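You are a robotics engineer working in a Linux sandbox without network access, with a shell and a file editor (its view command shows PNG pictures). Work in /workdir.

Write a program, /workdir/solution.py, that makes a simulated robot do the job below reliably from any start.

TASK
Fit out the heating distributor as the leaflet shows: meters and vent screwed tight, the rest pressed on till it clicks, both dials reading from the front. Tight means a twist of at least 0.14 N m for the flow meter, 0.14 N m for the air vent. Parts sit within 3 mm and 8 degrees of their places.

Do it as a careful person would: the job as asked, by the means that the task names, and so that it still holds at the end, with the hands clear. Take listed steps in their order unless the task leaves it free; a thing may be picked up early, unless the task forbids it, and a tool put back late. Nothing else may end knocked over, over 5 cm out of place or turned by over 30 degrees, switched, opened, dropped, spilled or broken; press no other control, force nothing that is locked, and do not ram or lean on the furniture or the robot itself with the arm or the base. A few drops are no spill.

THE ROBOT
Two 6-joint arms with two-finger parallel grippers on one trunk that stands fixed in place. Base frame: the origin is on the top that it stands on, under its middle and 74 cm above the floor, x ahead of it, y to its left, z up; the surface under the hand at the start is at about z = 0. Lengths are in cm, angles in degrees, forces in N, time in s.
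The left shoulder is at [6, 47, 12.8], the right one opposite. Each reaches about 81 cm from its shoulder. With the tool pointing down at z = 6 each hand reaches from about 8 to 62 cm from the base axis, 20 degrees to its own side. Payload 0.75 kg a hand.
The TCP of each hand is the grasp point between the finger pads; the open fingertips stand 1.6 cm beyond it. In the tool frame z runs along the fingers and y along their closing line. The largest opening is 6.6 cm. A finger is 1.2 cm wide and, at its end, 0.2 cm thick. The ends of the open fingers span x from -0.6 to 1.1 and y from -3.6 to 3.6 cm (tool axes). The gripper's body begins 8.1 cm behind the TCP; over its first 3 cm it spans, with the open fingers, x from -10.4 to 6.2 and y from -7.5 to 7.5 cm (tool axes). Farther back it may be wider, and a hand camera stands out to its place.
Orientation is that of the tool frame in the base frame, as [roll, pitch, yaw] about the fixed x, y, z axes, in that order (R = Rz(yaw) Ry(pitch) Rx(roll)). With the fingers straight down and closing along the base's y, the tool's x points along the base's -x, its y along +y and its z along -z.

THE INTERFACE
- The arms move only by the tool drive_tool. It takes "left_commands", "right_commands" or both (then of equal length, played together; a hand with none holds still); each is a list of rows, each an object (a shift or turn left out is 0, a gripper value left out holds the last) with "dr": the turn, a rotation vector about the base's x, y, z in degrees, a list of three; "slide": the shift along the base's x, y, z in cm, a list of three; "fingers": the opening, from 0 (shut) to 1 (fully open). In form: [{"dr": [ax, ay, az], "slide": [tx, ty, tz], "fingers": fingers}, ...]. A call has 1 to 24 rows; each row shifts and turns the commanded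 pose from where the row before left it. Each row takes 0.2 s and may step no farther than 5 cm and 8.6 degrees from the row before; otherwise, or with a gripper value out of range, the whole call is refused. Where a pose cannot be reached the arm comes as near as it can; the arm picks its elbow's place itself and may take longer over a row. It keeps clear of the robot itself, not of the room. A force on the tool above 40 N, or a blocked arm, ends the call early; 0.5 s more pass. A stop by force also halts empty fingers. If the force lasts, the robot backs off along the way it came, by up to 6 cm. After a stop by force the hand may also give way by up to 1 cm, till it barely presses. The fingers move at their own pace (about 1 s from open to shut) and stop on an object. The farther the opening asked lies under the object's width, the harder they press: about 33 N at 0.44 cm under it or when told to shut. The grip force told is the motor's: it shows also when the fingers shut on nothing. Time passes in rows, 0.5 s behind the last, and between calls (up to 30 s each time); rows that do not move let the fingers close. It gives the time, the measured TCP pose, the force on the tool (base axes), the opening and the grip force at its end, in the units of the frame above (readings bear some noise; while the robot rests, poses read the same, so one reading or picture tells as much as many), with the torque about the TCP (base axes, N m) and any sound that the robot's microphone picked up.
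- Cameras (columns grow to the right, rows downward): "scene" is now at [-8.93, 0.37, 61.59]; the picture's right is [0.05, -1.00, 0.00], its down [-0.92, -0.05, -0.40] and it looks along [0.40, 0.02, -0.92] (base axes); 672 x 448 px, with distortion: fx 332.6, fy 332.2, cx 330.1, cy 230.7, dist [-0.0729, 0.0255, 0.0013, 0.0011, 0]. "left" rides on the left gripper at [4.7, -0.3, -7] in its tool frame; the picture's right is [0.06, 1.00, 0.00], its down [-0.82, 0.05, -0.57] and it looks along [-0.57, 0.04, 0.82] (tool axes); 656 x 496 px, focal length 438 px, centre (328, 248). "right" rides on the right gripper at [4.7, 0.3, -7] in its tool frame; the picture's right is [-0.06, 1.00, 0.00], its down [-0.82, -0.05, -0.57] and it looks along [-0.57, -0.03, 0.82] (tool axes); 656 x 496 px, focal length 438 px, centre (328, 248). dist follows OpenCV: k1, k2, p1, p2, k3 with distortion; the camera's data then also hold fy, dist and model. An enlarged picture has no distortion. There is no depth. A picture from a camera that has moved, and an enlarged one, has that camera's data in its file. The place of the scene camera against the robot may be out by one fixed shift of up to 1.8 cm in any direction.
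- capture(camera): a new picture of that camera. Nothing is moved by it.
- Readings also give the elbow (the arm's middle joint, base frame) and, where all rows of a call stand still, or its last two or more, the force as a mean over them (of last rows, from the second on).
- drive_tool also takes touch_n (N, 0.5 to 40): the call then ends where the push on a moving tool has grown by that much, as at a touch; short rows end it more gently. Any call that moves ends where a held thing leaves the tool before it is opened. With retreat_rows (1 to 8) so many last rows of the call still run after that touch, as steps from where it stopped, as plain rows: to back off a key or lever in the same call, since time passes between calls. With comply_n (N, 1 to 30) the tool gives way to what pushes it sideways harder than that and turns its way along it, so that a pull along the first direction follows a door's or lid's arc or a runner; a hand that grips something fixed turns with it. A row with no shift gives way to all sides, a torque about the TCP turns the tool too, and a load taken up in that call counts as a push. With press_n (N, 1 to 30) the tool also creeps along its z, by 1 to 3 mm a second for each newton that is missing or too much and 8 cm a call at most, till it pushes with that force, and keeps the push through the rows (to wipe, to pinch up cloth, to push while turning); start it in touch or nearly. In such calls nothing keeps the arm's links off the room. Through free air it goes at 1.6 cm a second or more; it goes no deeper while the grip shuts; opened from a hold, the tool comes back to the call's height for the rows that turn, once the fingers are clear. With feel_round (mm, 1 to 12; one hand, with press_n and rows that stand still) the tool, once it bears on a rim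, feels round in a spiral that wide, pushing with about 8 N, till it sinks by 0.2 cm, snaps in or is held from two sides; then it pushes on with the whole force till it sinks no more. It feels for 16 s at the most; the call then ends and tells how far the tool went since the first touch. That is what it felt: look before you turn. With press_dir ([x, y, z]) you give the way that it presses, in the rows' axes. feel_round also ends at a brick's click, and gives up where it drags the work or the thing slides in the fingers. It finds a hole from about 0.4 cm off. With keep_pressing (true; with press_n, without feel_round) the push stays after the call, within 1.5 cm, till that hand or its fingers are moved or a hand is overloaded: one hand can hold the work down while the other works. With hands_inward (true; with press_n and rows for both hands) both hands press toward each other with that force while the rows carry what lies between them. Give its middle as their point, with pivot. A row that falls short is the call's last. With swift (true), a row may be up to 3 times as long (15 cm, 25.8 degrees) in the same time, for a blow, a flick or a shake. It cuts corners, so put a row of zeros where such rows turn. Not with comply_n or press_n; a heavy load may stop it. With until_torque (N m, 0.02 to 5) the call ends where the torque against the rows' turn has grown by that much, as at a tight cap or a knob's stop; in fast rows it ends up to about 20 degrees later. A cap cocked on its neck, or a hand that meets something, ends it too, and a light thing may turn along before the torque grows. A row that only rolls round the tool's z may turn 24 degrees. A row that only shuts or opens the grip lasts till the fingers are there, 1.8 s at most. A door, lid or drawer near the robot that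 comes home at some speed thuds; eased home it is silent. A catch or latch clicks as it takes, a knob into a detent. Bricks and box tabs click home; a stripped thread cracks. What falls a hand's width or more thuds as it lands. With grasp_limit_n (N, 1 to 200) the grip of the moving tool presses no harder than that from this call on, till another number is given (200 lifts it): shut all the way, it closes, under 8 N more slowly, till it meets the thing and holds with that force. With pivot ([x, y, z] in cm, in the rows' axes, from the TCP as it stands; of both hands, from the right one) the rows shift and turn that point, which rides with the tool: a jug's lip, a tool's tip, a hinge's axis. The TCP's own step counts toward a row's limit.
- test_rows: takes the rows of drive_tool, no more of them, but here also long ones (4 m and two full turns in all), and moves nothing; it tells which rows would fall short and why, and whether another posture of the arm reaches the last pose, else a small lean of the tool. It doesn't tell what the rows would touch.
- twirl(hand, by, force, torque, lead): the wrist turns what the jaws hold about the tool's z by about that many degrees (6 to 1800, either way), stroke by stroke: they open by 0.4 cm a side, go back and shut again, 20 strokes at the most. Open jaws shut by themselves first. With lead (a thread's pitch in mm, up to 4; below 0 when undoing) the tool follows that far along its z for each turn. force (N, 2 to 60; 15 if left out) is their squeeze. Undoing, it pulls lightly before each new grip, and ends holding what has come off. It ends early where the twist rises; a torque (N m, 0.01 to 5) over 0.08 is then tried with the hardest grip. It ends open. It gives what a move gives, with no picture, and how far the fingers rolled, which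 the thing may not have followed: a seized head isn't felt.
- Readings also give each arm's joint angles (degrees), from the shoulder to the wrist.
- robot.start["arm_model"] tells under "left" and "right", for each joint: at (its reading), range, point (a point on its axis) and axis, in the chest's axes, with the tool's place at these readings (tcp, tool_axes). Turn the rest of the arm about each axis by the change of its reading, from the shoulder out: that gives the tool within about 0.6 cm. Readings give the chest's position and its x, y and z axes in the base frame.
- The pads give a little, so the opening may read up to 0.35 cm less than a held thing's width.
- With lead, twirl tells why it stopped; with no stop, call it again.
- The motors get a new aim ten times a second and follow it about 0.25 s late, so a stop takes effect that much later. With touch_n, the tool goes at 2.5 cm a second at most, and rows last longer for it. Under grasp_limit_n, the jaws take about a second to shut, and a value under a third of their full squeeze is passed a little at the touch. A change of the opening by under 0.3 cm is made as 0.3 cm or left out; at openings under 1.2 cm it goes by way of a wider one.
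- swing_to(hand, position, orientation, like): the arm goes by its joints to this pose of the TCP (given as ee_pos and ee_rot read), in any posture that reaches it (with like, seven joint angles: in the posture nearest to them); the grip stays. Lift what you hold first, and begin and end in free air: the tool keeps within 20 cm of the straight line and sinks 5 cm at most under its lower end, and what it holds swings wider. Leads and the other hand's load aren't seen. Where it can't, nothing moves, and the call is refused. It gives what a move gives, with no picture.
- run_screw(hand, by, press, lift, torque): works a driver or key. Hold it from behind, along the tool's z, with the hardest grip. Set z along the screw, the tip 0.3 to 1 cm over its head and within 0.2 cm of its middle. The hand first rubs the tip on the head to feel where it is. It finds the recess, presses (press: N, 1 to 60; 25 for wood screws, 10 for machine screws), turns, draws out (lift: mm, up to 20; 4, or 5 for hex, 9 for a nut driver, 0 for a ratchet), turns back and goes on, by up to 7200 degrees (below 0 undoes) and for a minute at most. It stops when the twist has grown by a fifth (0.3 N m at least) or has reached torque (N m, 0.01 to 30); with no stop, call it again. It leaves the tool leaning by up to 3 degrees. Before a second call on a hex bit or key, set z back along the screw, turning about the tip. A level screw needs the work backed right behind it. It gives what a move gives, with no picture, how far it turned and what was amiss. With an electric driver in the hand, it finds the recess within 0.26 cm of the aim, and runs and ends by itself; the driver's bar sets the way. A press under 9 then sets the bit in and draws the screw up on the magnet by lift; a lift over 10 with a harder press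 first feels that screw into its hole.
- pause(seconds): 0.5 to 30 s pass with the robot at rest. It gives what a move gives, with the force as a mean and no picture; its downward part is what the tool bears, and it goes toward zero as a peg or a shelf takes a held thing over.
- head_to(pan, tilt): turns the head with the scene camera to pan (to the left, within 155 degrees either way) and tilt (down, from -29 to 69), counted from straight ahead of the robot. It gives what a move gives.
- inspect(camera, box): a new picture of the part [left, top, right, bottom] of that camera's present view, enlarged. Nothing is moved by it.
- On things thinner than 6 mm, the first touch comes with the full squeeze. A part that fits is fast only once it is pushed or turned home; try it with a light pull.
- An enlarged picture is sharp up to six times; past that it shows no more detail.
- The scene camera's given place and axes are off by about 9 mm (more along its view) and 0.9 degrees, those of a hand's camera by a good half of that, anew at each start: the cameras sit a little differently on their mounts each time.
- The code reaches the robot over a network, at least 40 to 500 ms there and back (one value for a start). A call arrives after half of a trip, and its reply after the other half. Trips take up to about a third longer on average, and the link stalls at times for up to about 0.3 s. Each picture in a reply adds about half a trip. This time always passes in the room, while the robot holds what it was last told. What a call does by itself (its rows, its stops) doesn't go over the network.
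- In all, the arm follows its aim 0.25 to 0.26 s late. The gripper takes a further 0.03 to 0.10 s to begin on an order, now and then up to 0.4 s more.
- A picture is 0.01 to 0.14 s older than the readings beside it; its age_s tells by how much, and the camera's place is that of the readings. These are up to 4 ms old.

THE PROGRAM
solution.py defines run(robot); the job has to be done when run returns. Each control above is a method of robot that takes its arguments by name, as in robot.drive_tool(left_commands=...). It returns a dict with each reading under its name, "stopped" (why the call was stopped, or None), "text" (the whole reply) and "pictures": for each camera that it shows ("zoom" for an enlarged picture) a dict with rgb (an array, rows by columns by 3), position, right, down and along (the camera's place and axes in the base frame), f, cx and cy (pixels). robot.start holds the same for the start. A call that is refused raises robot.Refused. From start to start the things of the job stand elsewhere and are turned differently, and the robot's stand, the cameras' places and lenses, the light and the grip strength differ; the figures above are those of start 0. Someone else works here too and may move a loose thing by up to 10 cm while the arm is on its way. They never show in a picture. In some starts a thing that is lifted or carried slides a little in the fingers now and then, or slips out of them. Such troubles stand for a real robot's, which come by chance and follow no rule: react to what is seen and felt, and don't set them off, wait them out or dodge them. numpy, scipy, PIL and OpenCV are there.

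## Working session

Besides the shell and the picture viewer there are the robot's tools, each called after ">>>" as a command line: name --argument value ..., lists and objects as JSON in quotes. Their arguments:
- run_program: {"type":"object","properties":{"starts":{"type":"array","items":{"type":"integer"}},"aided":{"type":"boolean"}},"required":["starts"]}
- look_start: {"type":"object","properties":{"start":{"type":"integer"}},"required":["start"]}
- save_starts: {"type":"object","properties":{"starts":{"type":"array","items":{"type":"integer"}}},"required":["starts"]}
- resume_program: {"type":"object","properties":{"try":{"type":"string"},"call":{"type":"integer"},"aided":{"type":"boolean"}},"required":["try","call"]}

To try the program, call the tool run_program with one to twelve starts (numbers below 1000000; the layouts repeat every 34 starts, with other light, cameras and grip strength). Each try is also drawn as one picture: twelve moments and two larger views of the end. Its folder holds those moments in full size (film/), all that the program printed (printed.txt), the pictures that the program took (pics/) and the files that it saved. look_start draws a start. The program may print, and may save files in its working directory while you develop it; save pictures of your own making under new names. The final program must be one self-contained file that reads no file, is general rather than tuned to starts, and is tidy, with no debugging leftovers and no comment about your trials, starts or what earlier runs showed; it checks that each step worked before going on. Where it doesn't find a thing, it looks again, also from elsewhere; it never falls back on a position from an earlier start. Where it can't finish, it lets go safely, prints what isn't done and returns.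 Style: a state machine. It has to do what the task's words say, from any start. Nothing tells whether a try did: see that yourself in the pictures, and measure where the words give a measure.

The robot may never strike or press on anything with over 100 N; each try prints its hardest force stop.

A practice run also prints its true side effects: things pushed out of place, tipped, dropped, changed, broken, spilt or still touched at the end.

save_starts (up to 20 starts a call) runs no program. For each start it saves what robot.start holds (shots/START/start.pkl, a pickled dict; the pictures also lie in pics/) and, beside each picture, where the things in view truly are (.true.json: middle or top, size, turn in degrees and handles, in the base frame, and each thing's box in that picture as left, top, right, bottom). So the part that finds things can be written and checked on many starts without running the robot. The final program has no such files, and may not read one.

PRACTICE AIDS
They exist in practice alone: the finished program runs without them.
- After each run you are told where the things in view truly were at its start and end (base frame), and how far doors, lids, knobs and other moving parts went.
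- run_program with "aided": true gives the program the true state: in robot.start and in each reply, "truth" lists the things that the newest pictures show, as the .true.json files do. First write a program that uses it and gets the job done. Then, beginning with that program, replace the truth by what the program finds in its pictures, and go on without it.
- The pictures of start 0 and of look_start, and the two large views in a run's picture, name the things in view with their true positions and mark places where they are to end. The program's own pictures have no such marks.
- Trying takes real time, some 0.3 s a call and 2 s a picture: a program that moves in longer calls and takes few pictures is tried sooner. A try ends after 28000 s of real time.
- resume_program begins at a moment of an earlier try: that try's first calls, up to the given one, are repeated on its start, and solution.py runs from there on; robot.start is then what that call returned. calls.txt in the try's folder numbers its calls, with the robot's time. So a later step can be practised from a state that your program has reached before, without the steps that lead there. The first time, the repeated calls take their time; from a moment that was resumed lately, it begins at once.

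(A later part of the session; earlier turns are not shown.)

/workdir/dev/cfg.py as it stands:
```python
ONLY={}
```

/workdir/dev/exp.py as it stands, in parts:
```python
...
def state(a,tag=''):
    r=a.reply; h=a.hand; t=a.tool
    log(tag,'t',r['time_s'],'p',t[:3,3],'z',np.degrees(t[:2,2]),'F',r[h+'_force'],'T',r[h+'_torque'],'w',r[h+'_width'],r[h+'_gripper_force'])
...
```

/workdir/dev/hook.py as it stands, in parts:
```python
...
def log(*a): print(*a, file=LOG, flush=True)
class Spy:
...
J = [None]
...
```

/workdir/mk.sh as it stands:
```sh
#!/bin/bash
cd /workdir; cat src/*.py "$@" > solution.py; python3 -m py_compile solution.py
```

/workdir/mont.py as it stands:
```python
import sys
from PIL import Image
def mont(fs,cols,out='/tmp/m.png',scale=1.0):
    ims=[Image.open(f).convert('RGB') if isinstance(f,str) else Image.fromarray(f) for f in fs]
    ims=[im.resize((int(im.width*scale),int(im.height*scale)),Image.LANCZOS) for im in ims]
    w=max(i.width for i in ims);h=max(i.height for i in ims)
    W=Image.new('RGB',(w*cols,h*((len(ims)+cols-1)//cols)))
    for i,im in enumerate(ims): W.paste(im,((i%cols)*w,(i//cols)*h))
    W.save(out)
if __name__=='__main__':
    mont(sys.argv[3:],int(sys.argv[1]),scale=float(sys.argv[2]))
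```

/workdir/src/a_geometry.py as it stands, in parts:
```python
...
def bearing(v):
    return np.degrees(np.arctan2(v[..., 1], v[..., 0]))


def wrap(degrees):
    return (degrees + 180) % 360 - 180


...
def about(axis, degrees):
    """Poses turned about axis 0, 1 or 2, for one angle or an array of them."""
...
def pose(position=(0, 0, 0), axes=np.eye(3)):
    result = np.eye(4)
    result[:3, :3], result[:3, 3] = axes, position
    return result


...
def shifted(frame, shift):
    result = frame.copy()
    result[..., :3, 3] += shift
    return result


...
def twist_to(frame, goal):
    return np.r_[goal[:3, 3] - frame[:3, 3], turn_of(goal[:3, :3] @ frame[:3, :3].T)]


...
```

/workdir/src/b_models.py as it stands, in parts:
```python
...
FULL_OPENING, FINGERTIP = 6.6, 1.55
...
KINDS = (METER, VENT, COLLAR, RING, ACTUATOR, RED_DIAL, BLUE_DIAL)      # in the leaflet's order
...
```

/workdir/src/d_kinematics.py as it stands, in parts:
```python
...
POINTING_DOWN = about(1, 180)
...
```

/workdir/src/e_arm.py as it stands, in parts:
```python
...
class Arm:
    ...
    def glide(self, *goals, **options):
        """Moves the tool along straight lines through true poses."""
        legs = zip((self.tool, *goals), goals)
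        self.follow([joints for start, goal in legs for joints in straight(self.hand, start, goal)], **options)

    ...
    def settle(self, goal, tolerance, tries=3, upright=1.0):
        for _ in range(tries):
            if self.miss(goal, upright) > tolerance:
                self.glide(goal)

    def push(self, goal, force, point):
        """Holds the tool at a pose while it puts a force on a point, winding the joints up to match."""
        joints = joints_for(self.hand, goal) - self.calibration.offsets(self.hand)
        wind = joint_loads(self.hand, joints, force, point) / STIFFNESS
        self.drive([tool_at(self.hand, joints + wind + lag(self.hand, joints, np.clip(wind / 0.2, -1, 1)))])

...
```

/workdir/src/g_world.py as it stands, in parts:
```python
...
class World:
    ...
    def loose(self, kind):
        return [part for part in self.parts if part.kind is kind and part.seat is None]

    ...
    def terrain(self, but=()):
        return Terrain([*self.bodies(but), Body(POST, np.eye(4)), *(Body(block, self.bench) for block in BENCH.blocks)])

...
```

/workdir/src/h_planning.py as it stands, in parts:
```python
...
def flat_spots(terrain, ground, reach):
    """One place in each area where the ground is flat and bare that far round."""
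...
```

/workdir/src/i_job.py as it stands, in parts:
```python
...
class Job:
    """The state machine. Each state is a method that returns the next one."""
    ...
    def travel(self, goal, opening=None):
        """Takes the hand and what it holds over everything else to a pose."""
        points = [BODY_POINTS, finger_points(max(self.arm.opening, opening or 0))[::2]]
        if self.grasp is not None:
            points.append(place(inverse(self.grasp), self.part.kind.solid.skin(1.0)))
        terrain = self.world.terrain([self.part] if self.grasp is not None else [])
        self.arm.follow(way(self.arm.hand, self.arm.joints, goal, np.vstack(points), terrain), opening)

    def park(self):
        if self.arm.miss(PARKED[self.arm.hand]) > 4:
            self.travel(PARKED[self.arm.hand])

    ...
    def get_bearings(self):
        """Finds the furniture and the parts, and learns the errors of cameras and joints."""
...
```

View /tmp/m.png

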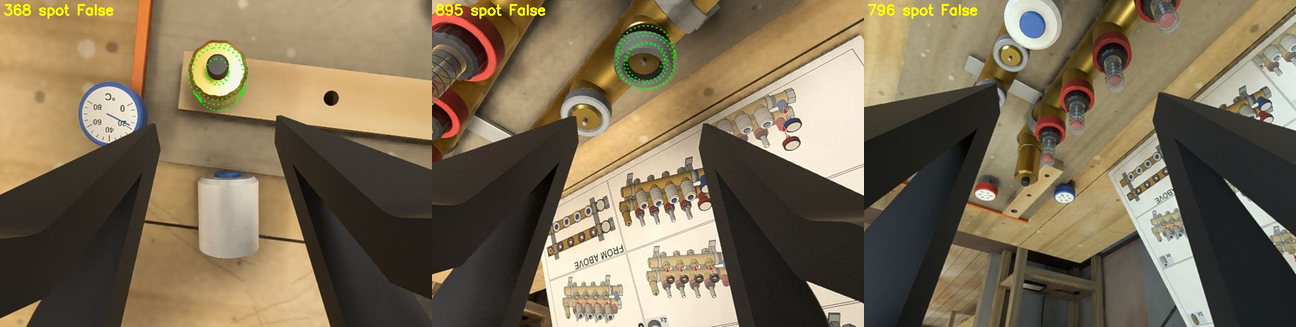

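```bash
cd /workdir && W=175 ./L 21 3 782 797; sed -n 1,5p runs/021_start4/calls.txt; awk '$1+0>=259 && $1+0<=268' runs/021_start4/calls.txt | cut -c1-200; cd runs/021_start4/pics;  ls | grep png | sort -n | awk -F_ '$1>268 && $1<285' | tr '\n' ' '; python3 ../../../mont.py 3 0.66 $(ls | grep png | sort -n | awk -F_ '$1>266 && $1<285' | grep left | tail -3)
```

```text
 spot #782 True sup 0.75 agr 0.95 shr 0.99 moved [-0.02 -0. -0.05] 0 tilt 0 seat [-0.03 -0.03 0.07] 
CHOOSE #782 t1371 cpu53 ('actuator head', 0) right sb3.8
PRESS_ON_TOP #782 t1371 cpu53 ('actuator head', 0) right sb3.8 at [27.69 1.82 10.83] tilt 0 cost 0.5 left slant 5 open 5.1 elbow 73
 D 0.75 548 [0.17 -0.09 0.04 -0.1 -0.03 0.03]
 spot #786 True sup 0.79 agr 0.96 shr 0.92 moved [-0.04 0.02 0.01] 0 tilt 0 seat [-0.07 -0.07 0.07] 
 settle 1 [-0.03 -0.02 -0.11]
 down #789 [-0. 0.03 0.37] F [4.0, -8.1, 17.0] T [0.48, 0.24, 0.0] w 2.46/0
 push -12.0 [-0. 0.07 0.16 -0.09 -0.07 -0.08] F [4.3, -9.6, 21.5] T [0.08, -0.15, 0.0] w 2.46/0
 push -16.0 [-0. 0.13 0.16 -0.28 0.05 -0.09] F [1.2, -1.0, 21.7] T [-0.14, -0.24, -0.03] w 2.46/0
 push -20.0 [-0. 0.14 0.16 -0.28 0.05 -0.09] F [9.9, -19.4, 34.1] T [0.42, 0.11, -0.01] w 2.46/0
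 push -24.0 [0. 0.11 0.18 -0.42 0.09 -0.1] F [1.5, -3.2, 3.7] T [-0.08, -0.17, 0.0] w 2.46/0
 spot #796 False sup 0.00 agr 0.00 shr 0.00 moved [0. 0. 0.] 0 tilt 0 seat [-0.07 -0.07 0.] 
 spot #796 False sup 0.00 agr 0.00 shr 0.00 moved [0. 0. 0.] 0 tilt 0 seat [-0.07 -0.07 0.] 
LOST #796 t1395 cpu53 ('actuator head', 0) left sb5.3
 survey scene [0, 0, 0, 0, 2, 1, 1] missing [0, 0, 0, 0, 1, 0, 0]
1 2.2 s drive_tool
2 3.5 s drive_tool
3 4.6 s head_to
4 4.7 s capture
5 4.8 s inspect
259 441.4 s drive_tool
260 442.3 s drive_tool
261 442.4 s capture
262 445.9 s drive_tool
263 445.9 s capture
264 447.4 s drive_tool
265 448.8 s drive_tool
266 452.6 s drive_tool
267 453.6 s head_to
268 453.6 s capture
276_left.png 280_left.png 
```

View /tmp/m.png

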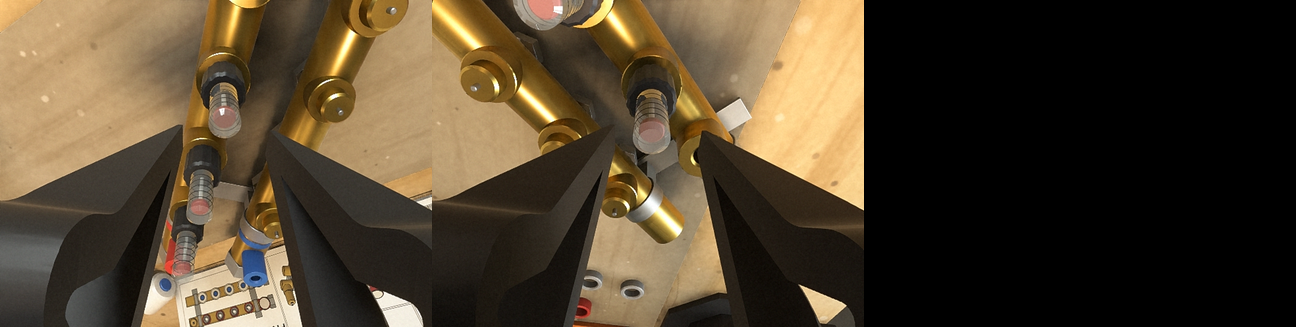

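```bash
cd /workdir/runs/021_start4/pics;  ls | grep png | sort -n | awk -F_ '$1>280 && $1<320' | tr '\n' ' '; python3 ../../../mont.py 3 0.66 $(ls | grep png | sort -n | awk -F_ '$1>280 && $1<320' | sed '/scene/,$d' | tail -3); cd /workdir; awk '$1+0>=788 && $1+0<=797' runs/021_start3/calls.txt | tr '\n' ';'; grep -n -A12 "PRESS_ON_TOP #782" runs/021_start3/log.txt | grep -v push | cut -c1-250 | tail -6
```

```text
292_left.png 294_left.png 296_left.png 301_left.png 303_left.png 309_scene.png 310_zoom.png 311_zoom.png 312_zoom.png 313_zoom.png 314_zoom.png 315_zoom.png 317_scene.png 318_zoom.png 319_zoom.png 788 1385.7 s drive_tool;789 1386.9 s drive_tool;790 1387.9 s drive_tool;791 1388.9 s drive_tool;792 1389.9 s drive_tool;793 1391.4 s drive_tool;794 1393.8 s drive_tool;795 1395.4 s drive_tool;796 1395.7 s capture;797 1400.6 s drive_tool;604-   settle 1 [-0.03 -0.02 -0.11]
605-   down #789 [-0.    0.03  0.37]  F [4.0, -8.1, 17.0] T [0.48, 0.24, 0.0] w 2.46/0
610-   spot #796 False sup 0.00 agr 0.00 shr 0.00 moved [0. 0. 0.] 0 tilt 0 seat [-0.07 -0.07  0.  ] 
611-   spot #796 False sup 0.00 agr 0.00 shr 0.00 moved [0. 0. 0.] 0 tilt 0 seat [-0.07 -0.07  0.  ] 
612-LOST #796 t1395 cpu53 ('actuator head', 0) left sb5.3
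613-   survey scene [0, 0, 0, 0, 2, 1, 1] missing [0, 0, 0, 0, 1, 0, 0]
```

View /tmp/m.png

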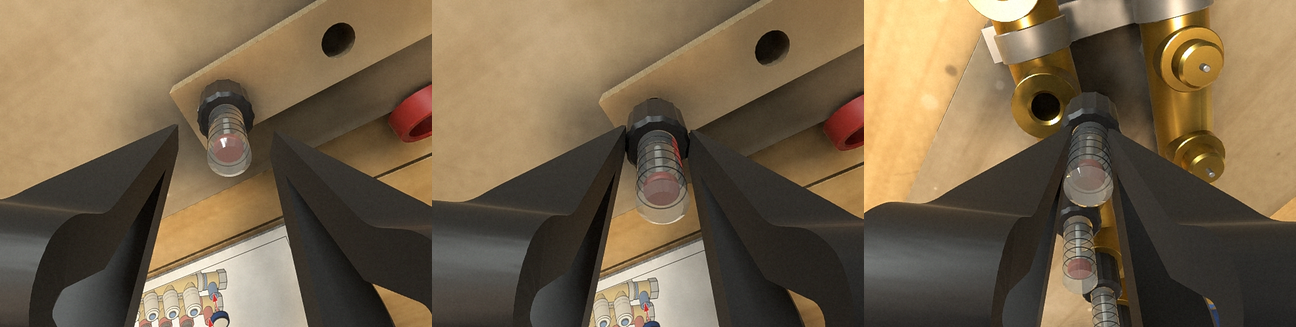

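```bash
cd /workdir
cat > dev/x6.py <<'EOF'


def freeze(W):
    return dict(state=W.calibration.state.copy(), spread=W.calibration.spread.copy(), nominal=W.calibration.nominal, leaflet=W.leaflet, distributor=W.distributor, bench=W.bench,
                parts=[(p.kind.name, p.pose, p.trust, p.seat, p.home) for p in W.parts])
def run(robot):
    import pickle
    J[0] = job = Job(Spy(robot)); views = []
    orig = job.calibration.view
    def view(picture, name, told, opening=None):
        views.append((dict(picture, rgb=np.clip(picture['rgb'], 0, 255).astype(np.uint8)), name, told, opening)); return orig(picture, name, told, opening)
    job.calibration.view = view
    job.get_bearings()
    pickle.dump(dict(world=freeze(job.world), views=views, truth=robot.start.get('truth')), open('world.pkl', 'wb'))
    print([len(job.world.loose(k)) for k in KINDS])
    if abs(job.world.distributor[1, 3] - 5.9) < 0.5 and abs(wrap(bearing(job.world.distributor[:3, 0]) - 139)) < 5:
        arm = job.arm; p = next(iter(flat_spots(job.world.terrain(), job.world.ground, 4)))
        goal = pose(p + Z * FINGERTIP) @ about(2, 40) @ POINTING_DOWN
        job.travel(shifted(goal, 2 * Z), 1.5)
        drive = robot.drive_tool
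        for rep in range(3):
            arm.glide(shifted(goal, 0.5 * Z)); arm.glide(shifted(goal, -0.2 * Z), pace=0.2, free=False)
            for f in range(20 + rep, 48, 3):
                with suppress(Overload): arm.push(goal, -f * Z, p)
                r = job.robot.last; log('T', r['time_s'], r['stopped'], {k: v for k, v in r.items() if not k.startswith(('left', 'right', 'text', 'pictures', 'truth', 'chest', 'head'))}, [l for l in r['text'].split('\n') if not l.startswith(('left_', 'right_', 'chest'))])
            arm.glide(shifted(goal, 4 * Z)); log('UP', twist_to(shifted(goal, 4 * Z), arm.tool)); arm.settle(shifted(goal, 4 * Z), 0.2, 8)
        job.park()
EOF
./mk.sh dev/hook.py dev/x6.py
```

```text
(no output)
```

>>> run_program --starts '[0,1,4,5,8,10,12]'

```text
start 0: the program ran to its end; ended at 40 s after 27 calls; force stops 0; side effects: none; picture: runs/022_start0/film.png
truly, at the start (base frame, cm): heating distributor middle [30.1, 6.0, 5.5], turned -91.0 degrees; flow meter middle [41.0, 43.7, 4.8], turned -91.0 degrees; flow meter middle [41.0, 38.1, 4.8], turned -91.0 degrees; flow meter middle [40.9, 32.5, 4.8], turned -91.0 degrees; flow meter middle [41.8, 23.5, 2.4], turned -156.0 degrees; air vent middle [40.2, -32.0, 5.2], turned -91.0 degrees; lock collar middle [34.2, 28.8, 1.9], turned -91.0 degrees; lock collar middle [34.4, 37.7, 1.9], turned -168.0 degrees; lock collar middle [48.7, 33.0, 0.7], turned -121.0 degrees; lock collar middle [26.7, 37.5, 1.9], turned 94.0 degrees; adaptor ring middle [46.0, 40.2, 1.8], turned -30.0 degrees; adaptor ring middle [28.6, 45.9, 1.8], turned -29.0 degrees; adaptor ring middle [22.8, 45.6, 1.8], turned 105.0 degrees; adaptor ring middle [21.8, 29.4, 1.8], turned -26.0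 degrees; actuator head middle [42.0, -1.6, 3.2], turned 43.0 degrees; actuator head middle [31.1, -26.1, 3.2], turned -117.0 degrees
truly, at the end (base frame, cm): heating distributor middle [30.1, 6.0, 5.5], turned -91.0 degrees; flow meter middle [41.0, 43.7, 4.8], turned -91.0 degrees; flow meter middle [41.0, 38.1, 4.8], turned -91.0 degrees; flow meter middle [40.9, 32.5, 4.8], turned -91.0 degrees; flow meter middle [41.8, 23.5, 2.4], turned -156.0 degrees; air vent middle [40.2, -32.0, 5.2], turned -91.0 degrees; lock collar middle [34.2, 28.8, 1.9], turned -91.0 degrees; lock collar middle [34.4, 37.7, 1.9], turned -168.0 degrees; lock collar middle [48.7, 33.0, 0.7], turned -121.0 degrees; lock collar middle [26.7, 37.5, 1.9], turned 94.0 degrees; adaptor ring middle [46.0, 40.2, 1.8], turned -30.0 degrees; adaptor ring middle [28.6, 45.9, 1.8], turned -29.0 degrees; adaptor ring middle [22.8, 45.6, 1.8], turned 105.0 degrees; adaptor ring middle [21.8, 29.4, 1.8], turned -26.0 degrees; actuator head middle [42.0, -1.6, 3.2], turned 43.0 degrees; actuator head middle [31.1, -26.1, 3.2], turned -117.0 degrees
[4, 1, 4, 4, 4, 1, 1]

start 1: the program ran to its end; ended at 49 s after 27 calls; force stops 0; side effects: none; picture: runs/022_start1/film.png
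truly, at the start (base frame, cm): heating distributor middle [31.5, 5.6, 5.5], turned -90.0 degrees; flow meter middle [42.0, 43.5, 4.8], turned -90.0 degrees; flow meter middle [42.0, 37.9, 4.8], turned -90.0 degrees; flow meter middle [42.0, 32.3, 4.8], turned -90.0 degrees; flow meter middle [42.0, 26.7, 4.8], turned -90.0 degrees; air vent middle [42.0, -32.2, 5.2], turned -90.0 degrees; lock collar middle [34.3, 28.6, 1.9], turned -94.0 degrees; lock collar middle [48.8, 42.9, 1.2], turned -47.0 degrees; lock collar middle [48.8, 30.4, 1.2], turned -18.0 degrees; lock collar middle [35.9, 44.9, 1.9], turned 69.0 degrees; adaptor ring middle [32.4, 34.1, 1.8], turned 13.0 degrees; adaptor ring middle [28.9, 27.3, 1.8], turned 3.0 degrees; adaptor ring middle [12.7, 35.2, 0.6], turned 75.0 degrees; adaptor ring middle [19.7, 43.1, 1.8], turned -130.0 degrees; actuator head middle [50.3, -10.4, 2.6], turned 30.0 degrees; actuator head middle [53.1, -35.4, 2.0], turned 4.0 degrees
truly, at the end (base frame, cm): heating distributor middle [31.5, 5.6, 5.5], turned -90.0 degrees; flow meter middle [42.0, 43.5, 4.8], turned -90.0 degrees; flow meter middle [42.0, 37.9, 4.8], turned -90.0 degrees; flow meter middle [42.0, 32.3, 4.8], turned -90.0 degrees; flow meter middle [42.0, 26.7, 4.8], turned -90.0 degrees; air vent middle [42.0, -32.2, 5.2], turned -90.0 degrees; lock collar middle [34.3, 28.6, 1.9], turned -94.0 degrees; lock collar middle [48.8, 42.9, 1.2], turned -47.0 degrees; lock collar middle [48.8, 30.4, 1.2], turned -18.0 degrees; lock collar middle [35.9, 44.9, 1.9], turned 69.0 degrees; adaptor ring middle [32.4, 34.1, 1.8], turned 13.0 degrees; adaptor ring middle [28.9, 27.3, 1.8], turned 3.0 degrees; adaptor ring middle [12.7, 35.2, 0.6], turned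 75.0 degrees; adaptor ring middle [19.7, 43.1, 1.8], turned -130.0 degrees; actuator head middle [50.3, -10.4, 2.6], turned 30.0 degrees; actuator head middle [53.1, -35.4, 2.0], turned 4.0 degrees
[4, 1, 4, 4, 3, 1, 1]

start 4: the program ran to its end; ended at 91 s after 72 calls; force stops 13, the hardest at 44 N; side effects: none; picture: runs/022_start4/film.png
truly, at the start (base frame, cm): heating distributor middle [32.3, 5.9, 5.5], turned 139.0 degrees; flow meter middle [42.0, 43.5, 4.8], turned -90.0 degrees; flow meter middle [42.0, 37.9, 4.8], turned -90.0 degrees; flow meter middle [42.0, 32.3, 4.8], turned -90.0 degrees; flow meter middle [42.0, 26.7, 4.8], turned -90.0 degrees; air vent middle [42.0, -32.2, 5.2], turned -90.0 degrees; lock collar middle [48.0, 45.7, 1.5], turned -178.0 degrees; lock collar middle [35.3, 35.3, 1.9], turned -90.0 degrees; lock collar middle [29.6, 42.2, 1.9], turned 69.0 degrees; lock collar middle [48.1, 35.6, 1.4], turned 41.0 degrees; adaptor ring middle [28.7, 35.3, 1.8], turned -90.0 degrees; adaptor ring middle [33.5, 27.9, 1.8], turned 83.0 degrees; adaptor ring middle [23.0, 36.2, 1.8], turned -121.0 degrees; adaptor ring middle [3.9, 28.9, 0.6], turned -14.0 degrees; actuator head middle [51.6, -17.5, 2.0], turned 25.0 degrees; actuator head middle [51.1, -23.0, 2.0], turned 59.0 degrees
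truly, at the end (base frame, cm): heating distributor middle [32.3, 5.9, 5.5], turned 139.0 degrees; flow meter middle [42.0, 43.5, 4.8], turned -90.0 degrees; flow meter middle [42.0, 37.9, 4.8], turned -90.0 degrees; flow meter middle [42.0, 32.3, 4.8], turned -90.0 degrees; flow meter middle [42.0, 26.7, 4.8], turned -90.0 degrees; air vent middle [42.0, -32.2, 5.2], turned -90.0 degrees; lock collar middle [48.0, 45.6, 1.5], turned -178.0 degrees; lock collar middle [35.3, 35.3, 1.9], turned -90.0 degrees; lock collar middle [29.6, 42.2, 1.9], turned 69.0 degrees; lock collar middle [48.1, 35.6, 1.4], turned 41.0 degrees; adaptor ring middle [28.7, 35.3, 1.8], turned -90.0 degrees; adaptor ring middle [33.5, 27.9, 1.8], turned 83.0 degrees; adaptor ring middle [23.0, 36.2, 1.8], turned -121.0 degrees; adaptor ring middle [3.9, 28.9, 0.6], turned -14.0 degrees; actuator head middle [51.6, -17.5, 2.0], turned 25.0 degrees; actuator head middle [51.1, -23.0, 2.0], turned 59.0 degrees
[4, 1, 4, 4, 4, 1, 1]

start 5: the program ran to its end; ended at 50 s after 27 calls; force stops 0; side effects: none; picture: runs/022_start5/film.png
truly, at the start (base frame, cm): heating distributor middle [30.9, 5.9, 5.5], turned -91.0 degrees; flow meter middle [42.1, 43.6, 4.8], turned -91.0 degrees; flow meter middle [42.0, 38.0, 4.8], turned -91.0 degrees; flow meter middle [41.9, 32.4, 4.8], turned -91.0 degrees; flow meter middle [42.7, 15.7, 2.4], turned -76.0 degrees; air vent middle [40.7, -32.1, 5.2], turned -91.0 degrees; lock collar middle [35.2, 28.7, 1.9], turned -91.0 degrees; lock collar middle [48.8, 37.4, 1.2], turned -76.0 degrees; lock collar middle [35.4, 42.3, 1.9], turned -91.0 degrees; lock collar middle [28.6, 28.8, 1.9], turned -91.0 degrees; adaptor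 ring middle [37.7, 37.5, 1.8], turned 98.0 degrees; adaptor ring middle [29.9, 45.2, 1.8], turned 179.0 degrees; adaptor ring middle [19.5, 42.2, 1.8], turned -175.0 degrees; adaptor ring middle [16.2, 34.5, 1.1], turned 23.0 degrees; actuator head middle [44.5, -12.5, 3.2], turned 68.0 degrees; actuator head middle [35.5, -34.6, 3.2], turned -98.0 degrees
truly, at the end (base frame, cm): heating distributor middle [30.9, 5.9, 5.5], turned -91.0 degrees; flow meter middle [42.1, 43.6, 4.8], turned -91.0 degrees; flow meter middle [42.0, 38.0, 4.8], turned -91.0 degrees; flow meter middle [41.9, 32.4, 4.8], turned -91.0 degrees; flow meter middle [42.7, 15.7, 2.4], turned -76.0 degrees; air vent middle [40.7, -32.1, 5.2], turned -91.0 degrees; lock collar middle [35.2, 28.7, 1.9], turned -91.0 degrees; lock collar middle [48.8, 37.4, 1.2], turned -76.0 degrees; lock collar middle [35.4, 42.3, 1.9], turned -91.0 degrees; lock collar middle [28.6, 28.8, 1.9], turned -91.0 degrees; adaptor ring middle [37.7, 37.5, 1.8], turned 98.0 degrees; adaptor ring middle [29.9, 45.2, 1.8], turned 179.0 degrees; adaptor ring middle [19.5, 42.2, 1.8], turned -175.0 degrees; adaptor ring middle [16.2, 34.5, 1.1], turned 23.0 degrees; actuator head middle [44.5, -12.5, 3.2], turned 68.0 degrees; actuator head middle [35.5, -34.6, 3.2], turned -98.0 degrees
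[4, 1, 4, 4, 4, 1, 1]

start 8: the program ran to its end; ended at 41 s after 27 calls; force stops 0; side effects: none; picture: runs/022_start8/film.png
truly, at the start (base frame, cm): heating distributor middle [31.5, -4.4, 5.5], turned -90.0 degrees; flow meter middle [42.0, 33.5, 4.8], turned -90.0 degrees; flow meter middle [42.0, 27.9, 4.8], turned -90.0 degrees; flow meter middle [42.0, 22.3, 4.8], turned -90.0 degrees; flow meter middle [42.0, 9.5, 2.4], turned -130.0 degrees; air vent middle [42.0, -42.2, 5.2], turned -90.0 degrees; lock collar middle [48.3, 32.6, 1.4], turned 68.0 degrees; lock collar middle [34.3, 18.5, 1.9], turned 157.0 degrees; lock collar middle [34.2, 29.0, 1.9], turned 5.0 degrees; lock collar middle [28.7, 18.5, 1.9], turned -90.0 degrees; adaptor ring middle [28.7, 25.3, 1.8], turned -90.0 degrees; adaptor ring middle [46.8, 25.7, 1.8], turned -117.0 degrees; adaptor ring middle [23.8, 25.6, 1.8], turned -81.0 degrees; adaptor ring middle [6.5, 21.6, 0.6], turned 127.0 degrees; actuator head middle [50.8, -17.4, 2.0], turned 1.0 degrees; actuator head middle [49.8, -29.1, 2.0], turned 79.0 degrees
truly, at the end (base frame, cm): heating distributor middle [31.5, -4.4, 5.5], turned -90.0 degrees; flow meter middle [42.0, 33.5, 4.8], turned -90.0 degrees; flow meter middle [42.0, 27.9, 4.8], turned -90.0 degrees; flow meter middle [42.0, 22.3, 4.8], turned -90.0 degrees; flow meter middle [42.0, 9.5, 2.4], turned -130.0 degrees; air vent middle [42.0, -42.2, 5.2], turned -90.0 degrees; lock collar middle [48.3, 32.6, 1.4], turned 68.0 degrees; lock collar middle [34.3, 18.5, 1.9], turned 157.0 degrees; lock collar middle [34.2, 29.0, 1.9], turned 5.0 degrees; lock collar middle [28.7, 18.5, 1.9], turned -90.0 degrees; adaptor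 ring middle [28.7, 25.3, 1.8], turned -90.0 degrees; adaptor ring middle [46.8, 25.7, 1.8], turned -117.0 degrees; adaptor ring middle [23.8, 25.6, 1.8], turned -81.0 degrees; adaptor ring middle [6.5, 21.6, 0.6], turned 127.0 degrees; actuator head middle [50.8, -17.4, 2.0], turned 1.0 degrees; actuator head middle [49.8, -29.1, 2.0], turned 79.0 degrees
[4, 1, 4, 4, 3, 1, 1]

start 10: the program ran to its end; ended at 44 s after 27 calls; force stops 0; side effects: none; picture: runs/022_start10/film.png
truly, at the start (base frame, cm): heating distributor middle [31.5, -4.4, 5.5], turned -90.0 degrees; flow meter middle [42.0, 33.5, 4.8], turned -90.0 degrees; flow meter middle [42.0, 27.9, 4.8], turned -90.0 degrees; flow meter middle [42.0, 22.3, 4.8], turned -90.0 degrees; flow meter middle [42.9, 10.3, 2.4], turned -170.0 degrees; air vent middle [42.0, -42.2, 5.2], turned -90.0 degrees; lock collar middle [28.9, 29.3, 1.9], turned -177.0 degrees; lock collar middle [35.3, 25.3, 1.9], turned -90.0 degrees; lock collar middle [35.3, 32.1, 1.9], turned -90.0 degrees; lock collar middle [29.9, 17.6, 1.9], turned 110.0 degrees; adaptor ring middle [26.5, 34.6, 1.8], turned -131.0 degrees; adaptor ring middle [47.8, 29.7, 1.5], turned 78.0 degrees; adaptor ring middle [17.9, 27.5, 1.8], turned 9.0 degrees; adaptor ring middle [5.1, 20.0, 0.6], turned 15.0 degrees; actuator head middle [45.6, -13.2, 3.2], turned 75.0 degrees; actuator head middle [34.2, -31.1, 3.2], turned -135.0 degrees
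truly, at the end (base frame, cm): heating distributor middle [31.5, -4.4, 5.5], turned -90.0 degrees; flow meter middle [42.0, 33.5, 4.8], turned -90.0 degrees; flow meter middle [42.0, 27.9, 4.8], turned -90.0 degrees; flow meter middle [42.0, 22.3, 4.8], turned -90.0 degrees; flow meter middle [42.9, 10.3, 2.4], turned -170.0 degrees; air vent middle [42.0, -42.2, 5.2], turned -90.0 degrees; lock collar middle [28.9, 29.3, 1.9], turned -177.0 degrees; lock collar middle [35.3, 25.3, 1.9], turned -90.0 degrees; lock collar middle [35.3, 32.1, 1.9], turned -90.0 degrees; lock collar middle [29.9, 17.6, 1.9], turned 110.0 degrees; adaptor ring middle [26.5, 34.6, 1.8], turned -131.0 degrees; adaptor ring middle [47.8, 29.7, 1.5], turned 78.0 degrees; adaptor ring middle [17.9, 27.5, 1.8], turned 9.0 degrees; adaptor ring middle [5.1, 20.0, 0.6], turned 15.0 degrees; actuator head middle [45.6, -13.2, 3.2], turned 75.0 degrees; actuator head middle [34.2, -31.1, 3.2], turned -135.0 degrees
[3, 1, 4, 4, 3, 1, 1]

start 12: the program ran to its end; ended at 42 s after 27 calls; force stops 0; side effects: none; picture: runs/022_start12/film.png
truly, at the start (base frame, cm): heating distributor middle [36.1, -3.5, 5.5], turned -91.0 degrees; flow meter middle [42.0, 33.5, 4.8], turned -90.0 degrees; flow meter middle [42.0, 27.9, 4.8], turned -90.0 degrees; flow meter middle [42.0, 22.3, 4.8], turned -90.0 degrees; flow meter middle [42.0, 16.7, 4.8], turned -90.0 degrees; lock collar middle [35.8, 21.9, 1.9], turned 145.0 degrees; lock collar middle [47.9, 21.3, 1.5], turned -136.0 degrees; lock collar middle [48.2, 27.7, 1.4], turned -92.0 degrees; lock collar middle [28.7, 18.5, 1.9], turned -90.0 degrees; adaptor ring middle [36.7, 35.0, 1.8], turned -89.0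 degrees; adaptor ring middle [29.1, 24.0, 1.8], turned 5.0 degrees; adaptor ring middle [21.3, 35.0, 1.8], turned 119.0 degrees; adaptor ring middle [16.3, 21.1, 1.1], turned -157.0 degrees; actuator head middle [50.6, -23.6, 2.0], turned 0.0 degrees; actuator head middle [26.3, -44.4, 3.2], turned 84.0 degrees; actuator head middle [24.5, -32.3, 3.2], turned -153.0 degrees
truly, at the end (base frame, cm): heating distributor middle [36.1, -3.5, 5.5], turned -91.0 degrees; flow meter middle [42.0, 33.5, 4.8], turned -90.0 degrees; flow meter middle [42.0, 27.9, 4.8], turned -90.0 degrees; flow meter middle [42.0, 22.3, 4.8], turned -90.0 degrees; flow meter middle [42.0, 16.7, 4.8], turned -90.0 degrees; air vent middle [42.0, -42.2, 5.2], turned -90.0 degrees; lock collar middle [35.8, 21.9, 1.9], turned 145.0 degrees; lock collar middle [47.9, 21.3, 1.5], turned -136.0 degrees; lock collar middle [48.2, 27.7, 1.4], turned -92.0 degrees; lock collar middle [28.7, 18.5, 1.9], turned -90.0 degrees; adaptor ring middle [36.7, 35.0, 1.8], turned -89.0 degrees; adaptor ring middle [29.1, 24.0, 1.8], turned 5.0 degrees; adaptor ring middle [21.3, 35.0, 1.8], turned 119.0 degrees; adaptor ring middle [16.3, 21.1, 1.1], turned -157.0 degrees; actuator head middle [50.6, -23.6, 2.0], turned 0.0 degrees; actuator head middle [26.3, -44.4, 3.2], turned 84.0 degrees
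[4, 1, 4, 4, 4, 1, 1]
```

```bash
cd /workdir && wc -l src/* dev/*.py && cat mk.sh && nproc && free -g
```

```text
   277 src/a_geometry.py
   197 src/b_models.py
   195 src/c_vision.py
   191 src/d_kinematics.py
   131 src/e_arm.py
   240 src/f_finding.py
   208 src/g_world.py
   262 src/h_planning.py
   523 src/i_job.py
    57 dev/base.py
    23 dev/cal.py
    28 dev/cal2.py
     1 dev/cfg.py
    29 dev/collect1.py
    24 dev/collect2.py
    30 dev/collect3.py
    17 dev/collect4.py
    36 dev/colstat.py
    31 dev/ds.py
     7 dev/ed.py
    79 dev/exp.py
    21 dev/fitbench.py
    17 dev/fitbench2.py
     9 dev/fitdist.py
    20 dev/fitfing.py
    26 dev/fitparts.py
    25 dev/fitparts2.py
    46 dev/fric.py
    31 dev/fric2.py
   102 dev/hook.py
    32 dev/lib.py
    12 dev/t_cal.py
    12 dev/t_det.py
    26 dev/t_det2.py
    28 dev/t_plan.py
   116 dev/trk.py
    26 dev/x1.py
    29 dev/x2.py
    19 dev/x3.py
    28 dev/x4.py
    52 dev/x5.py
    27 dev/x6.py
  3290 total
#!/bin/bash
cd /workdir; cat src/*.py "$@" > solution.py; python3 -m py_compile solution.py
2
               total        used        free      shared  buff/cache   available
Mem:               3           0           3           0           0           3
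Swap:              0           0           0
```

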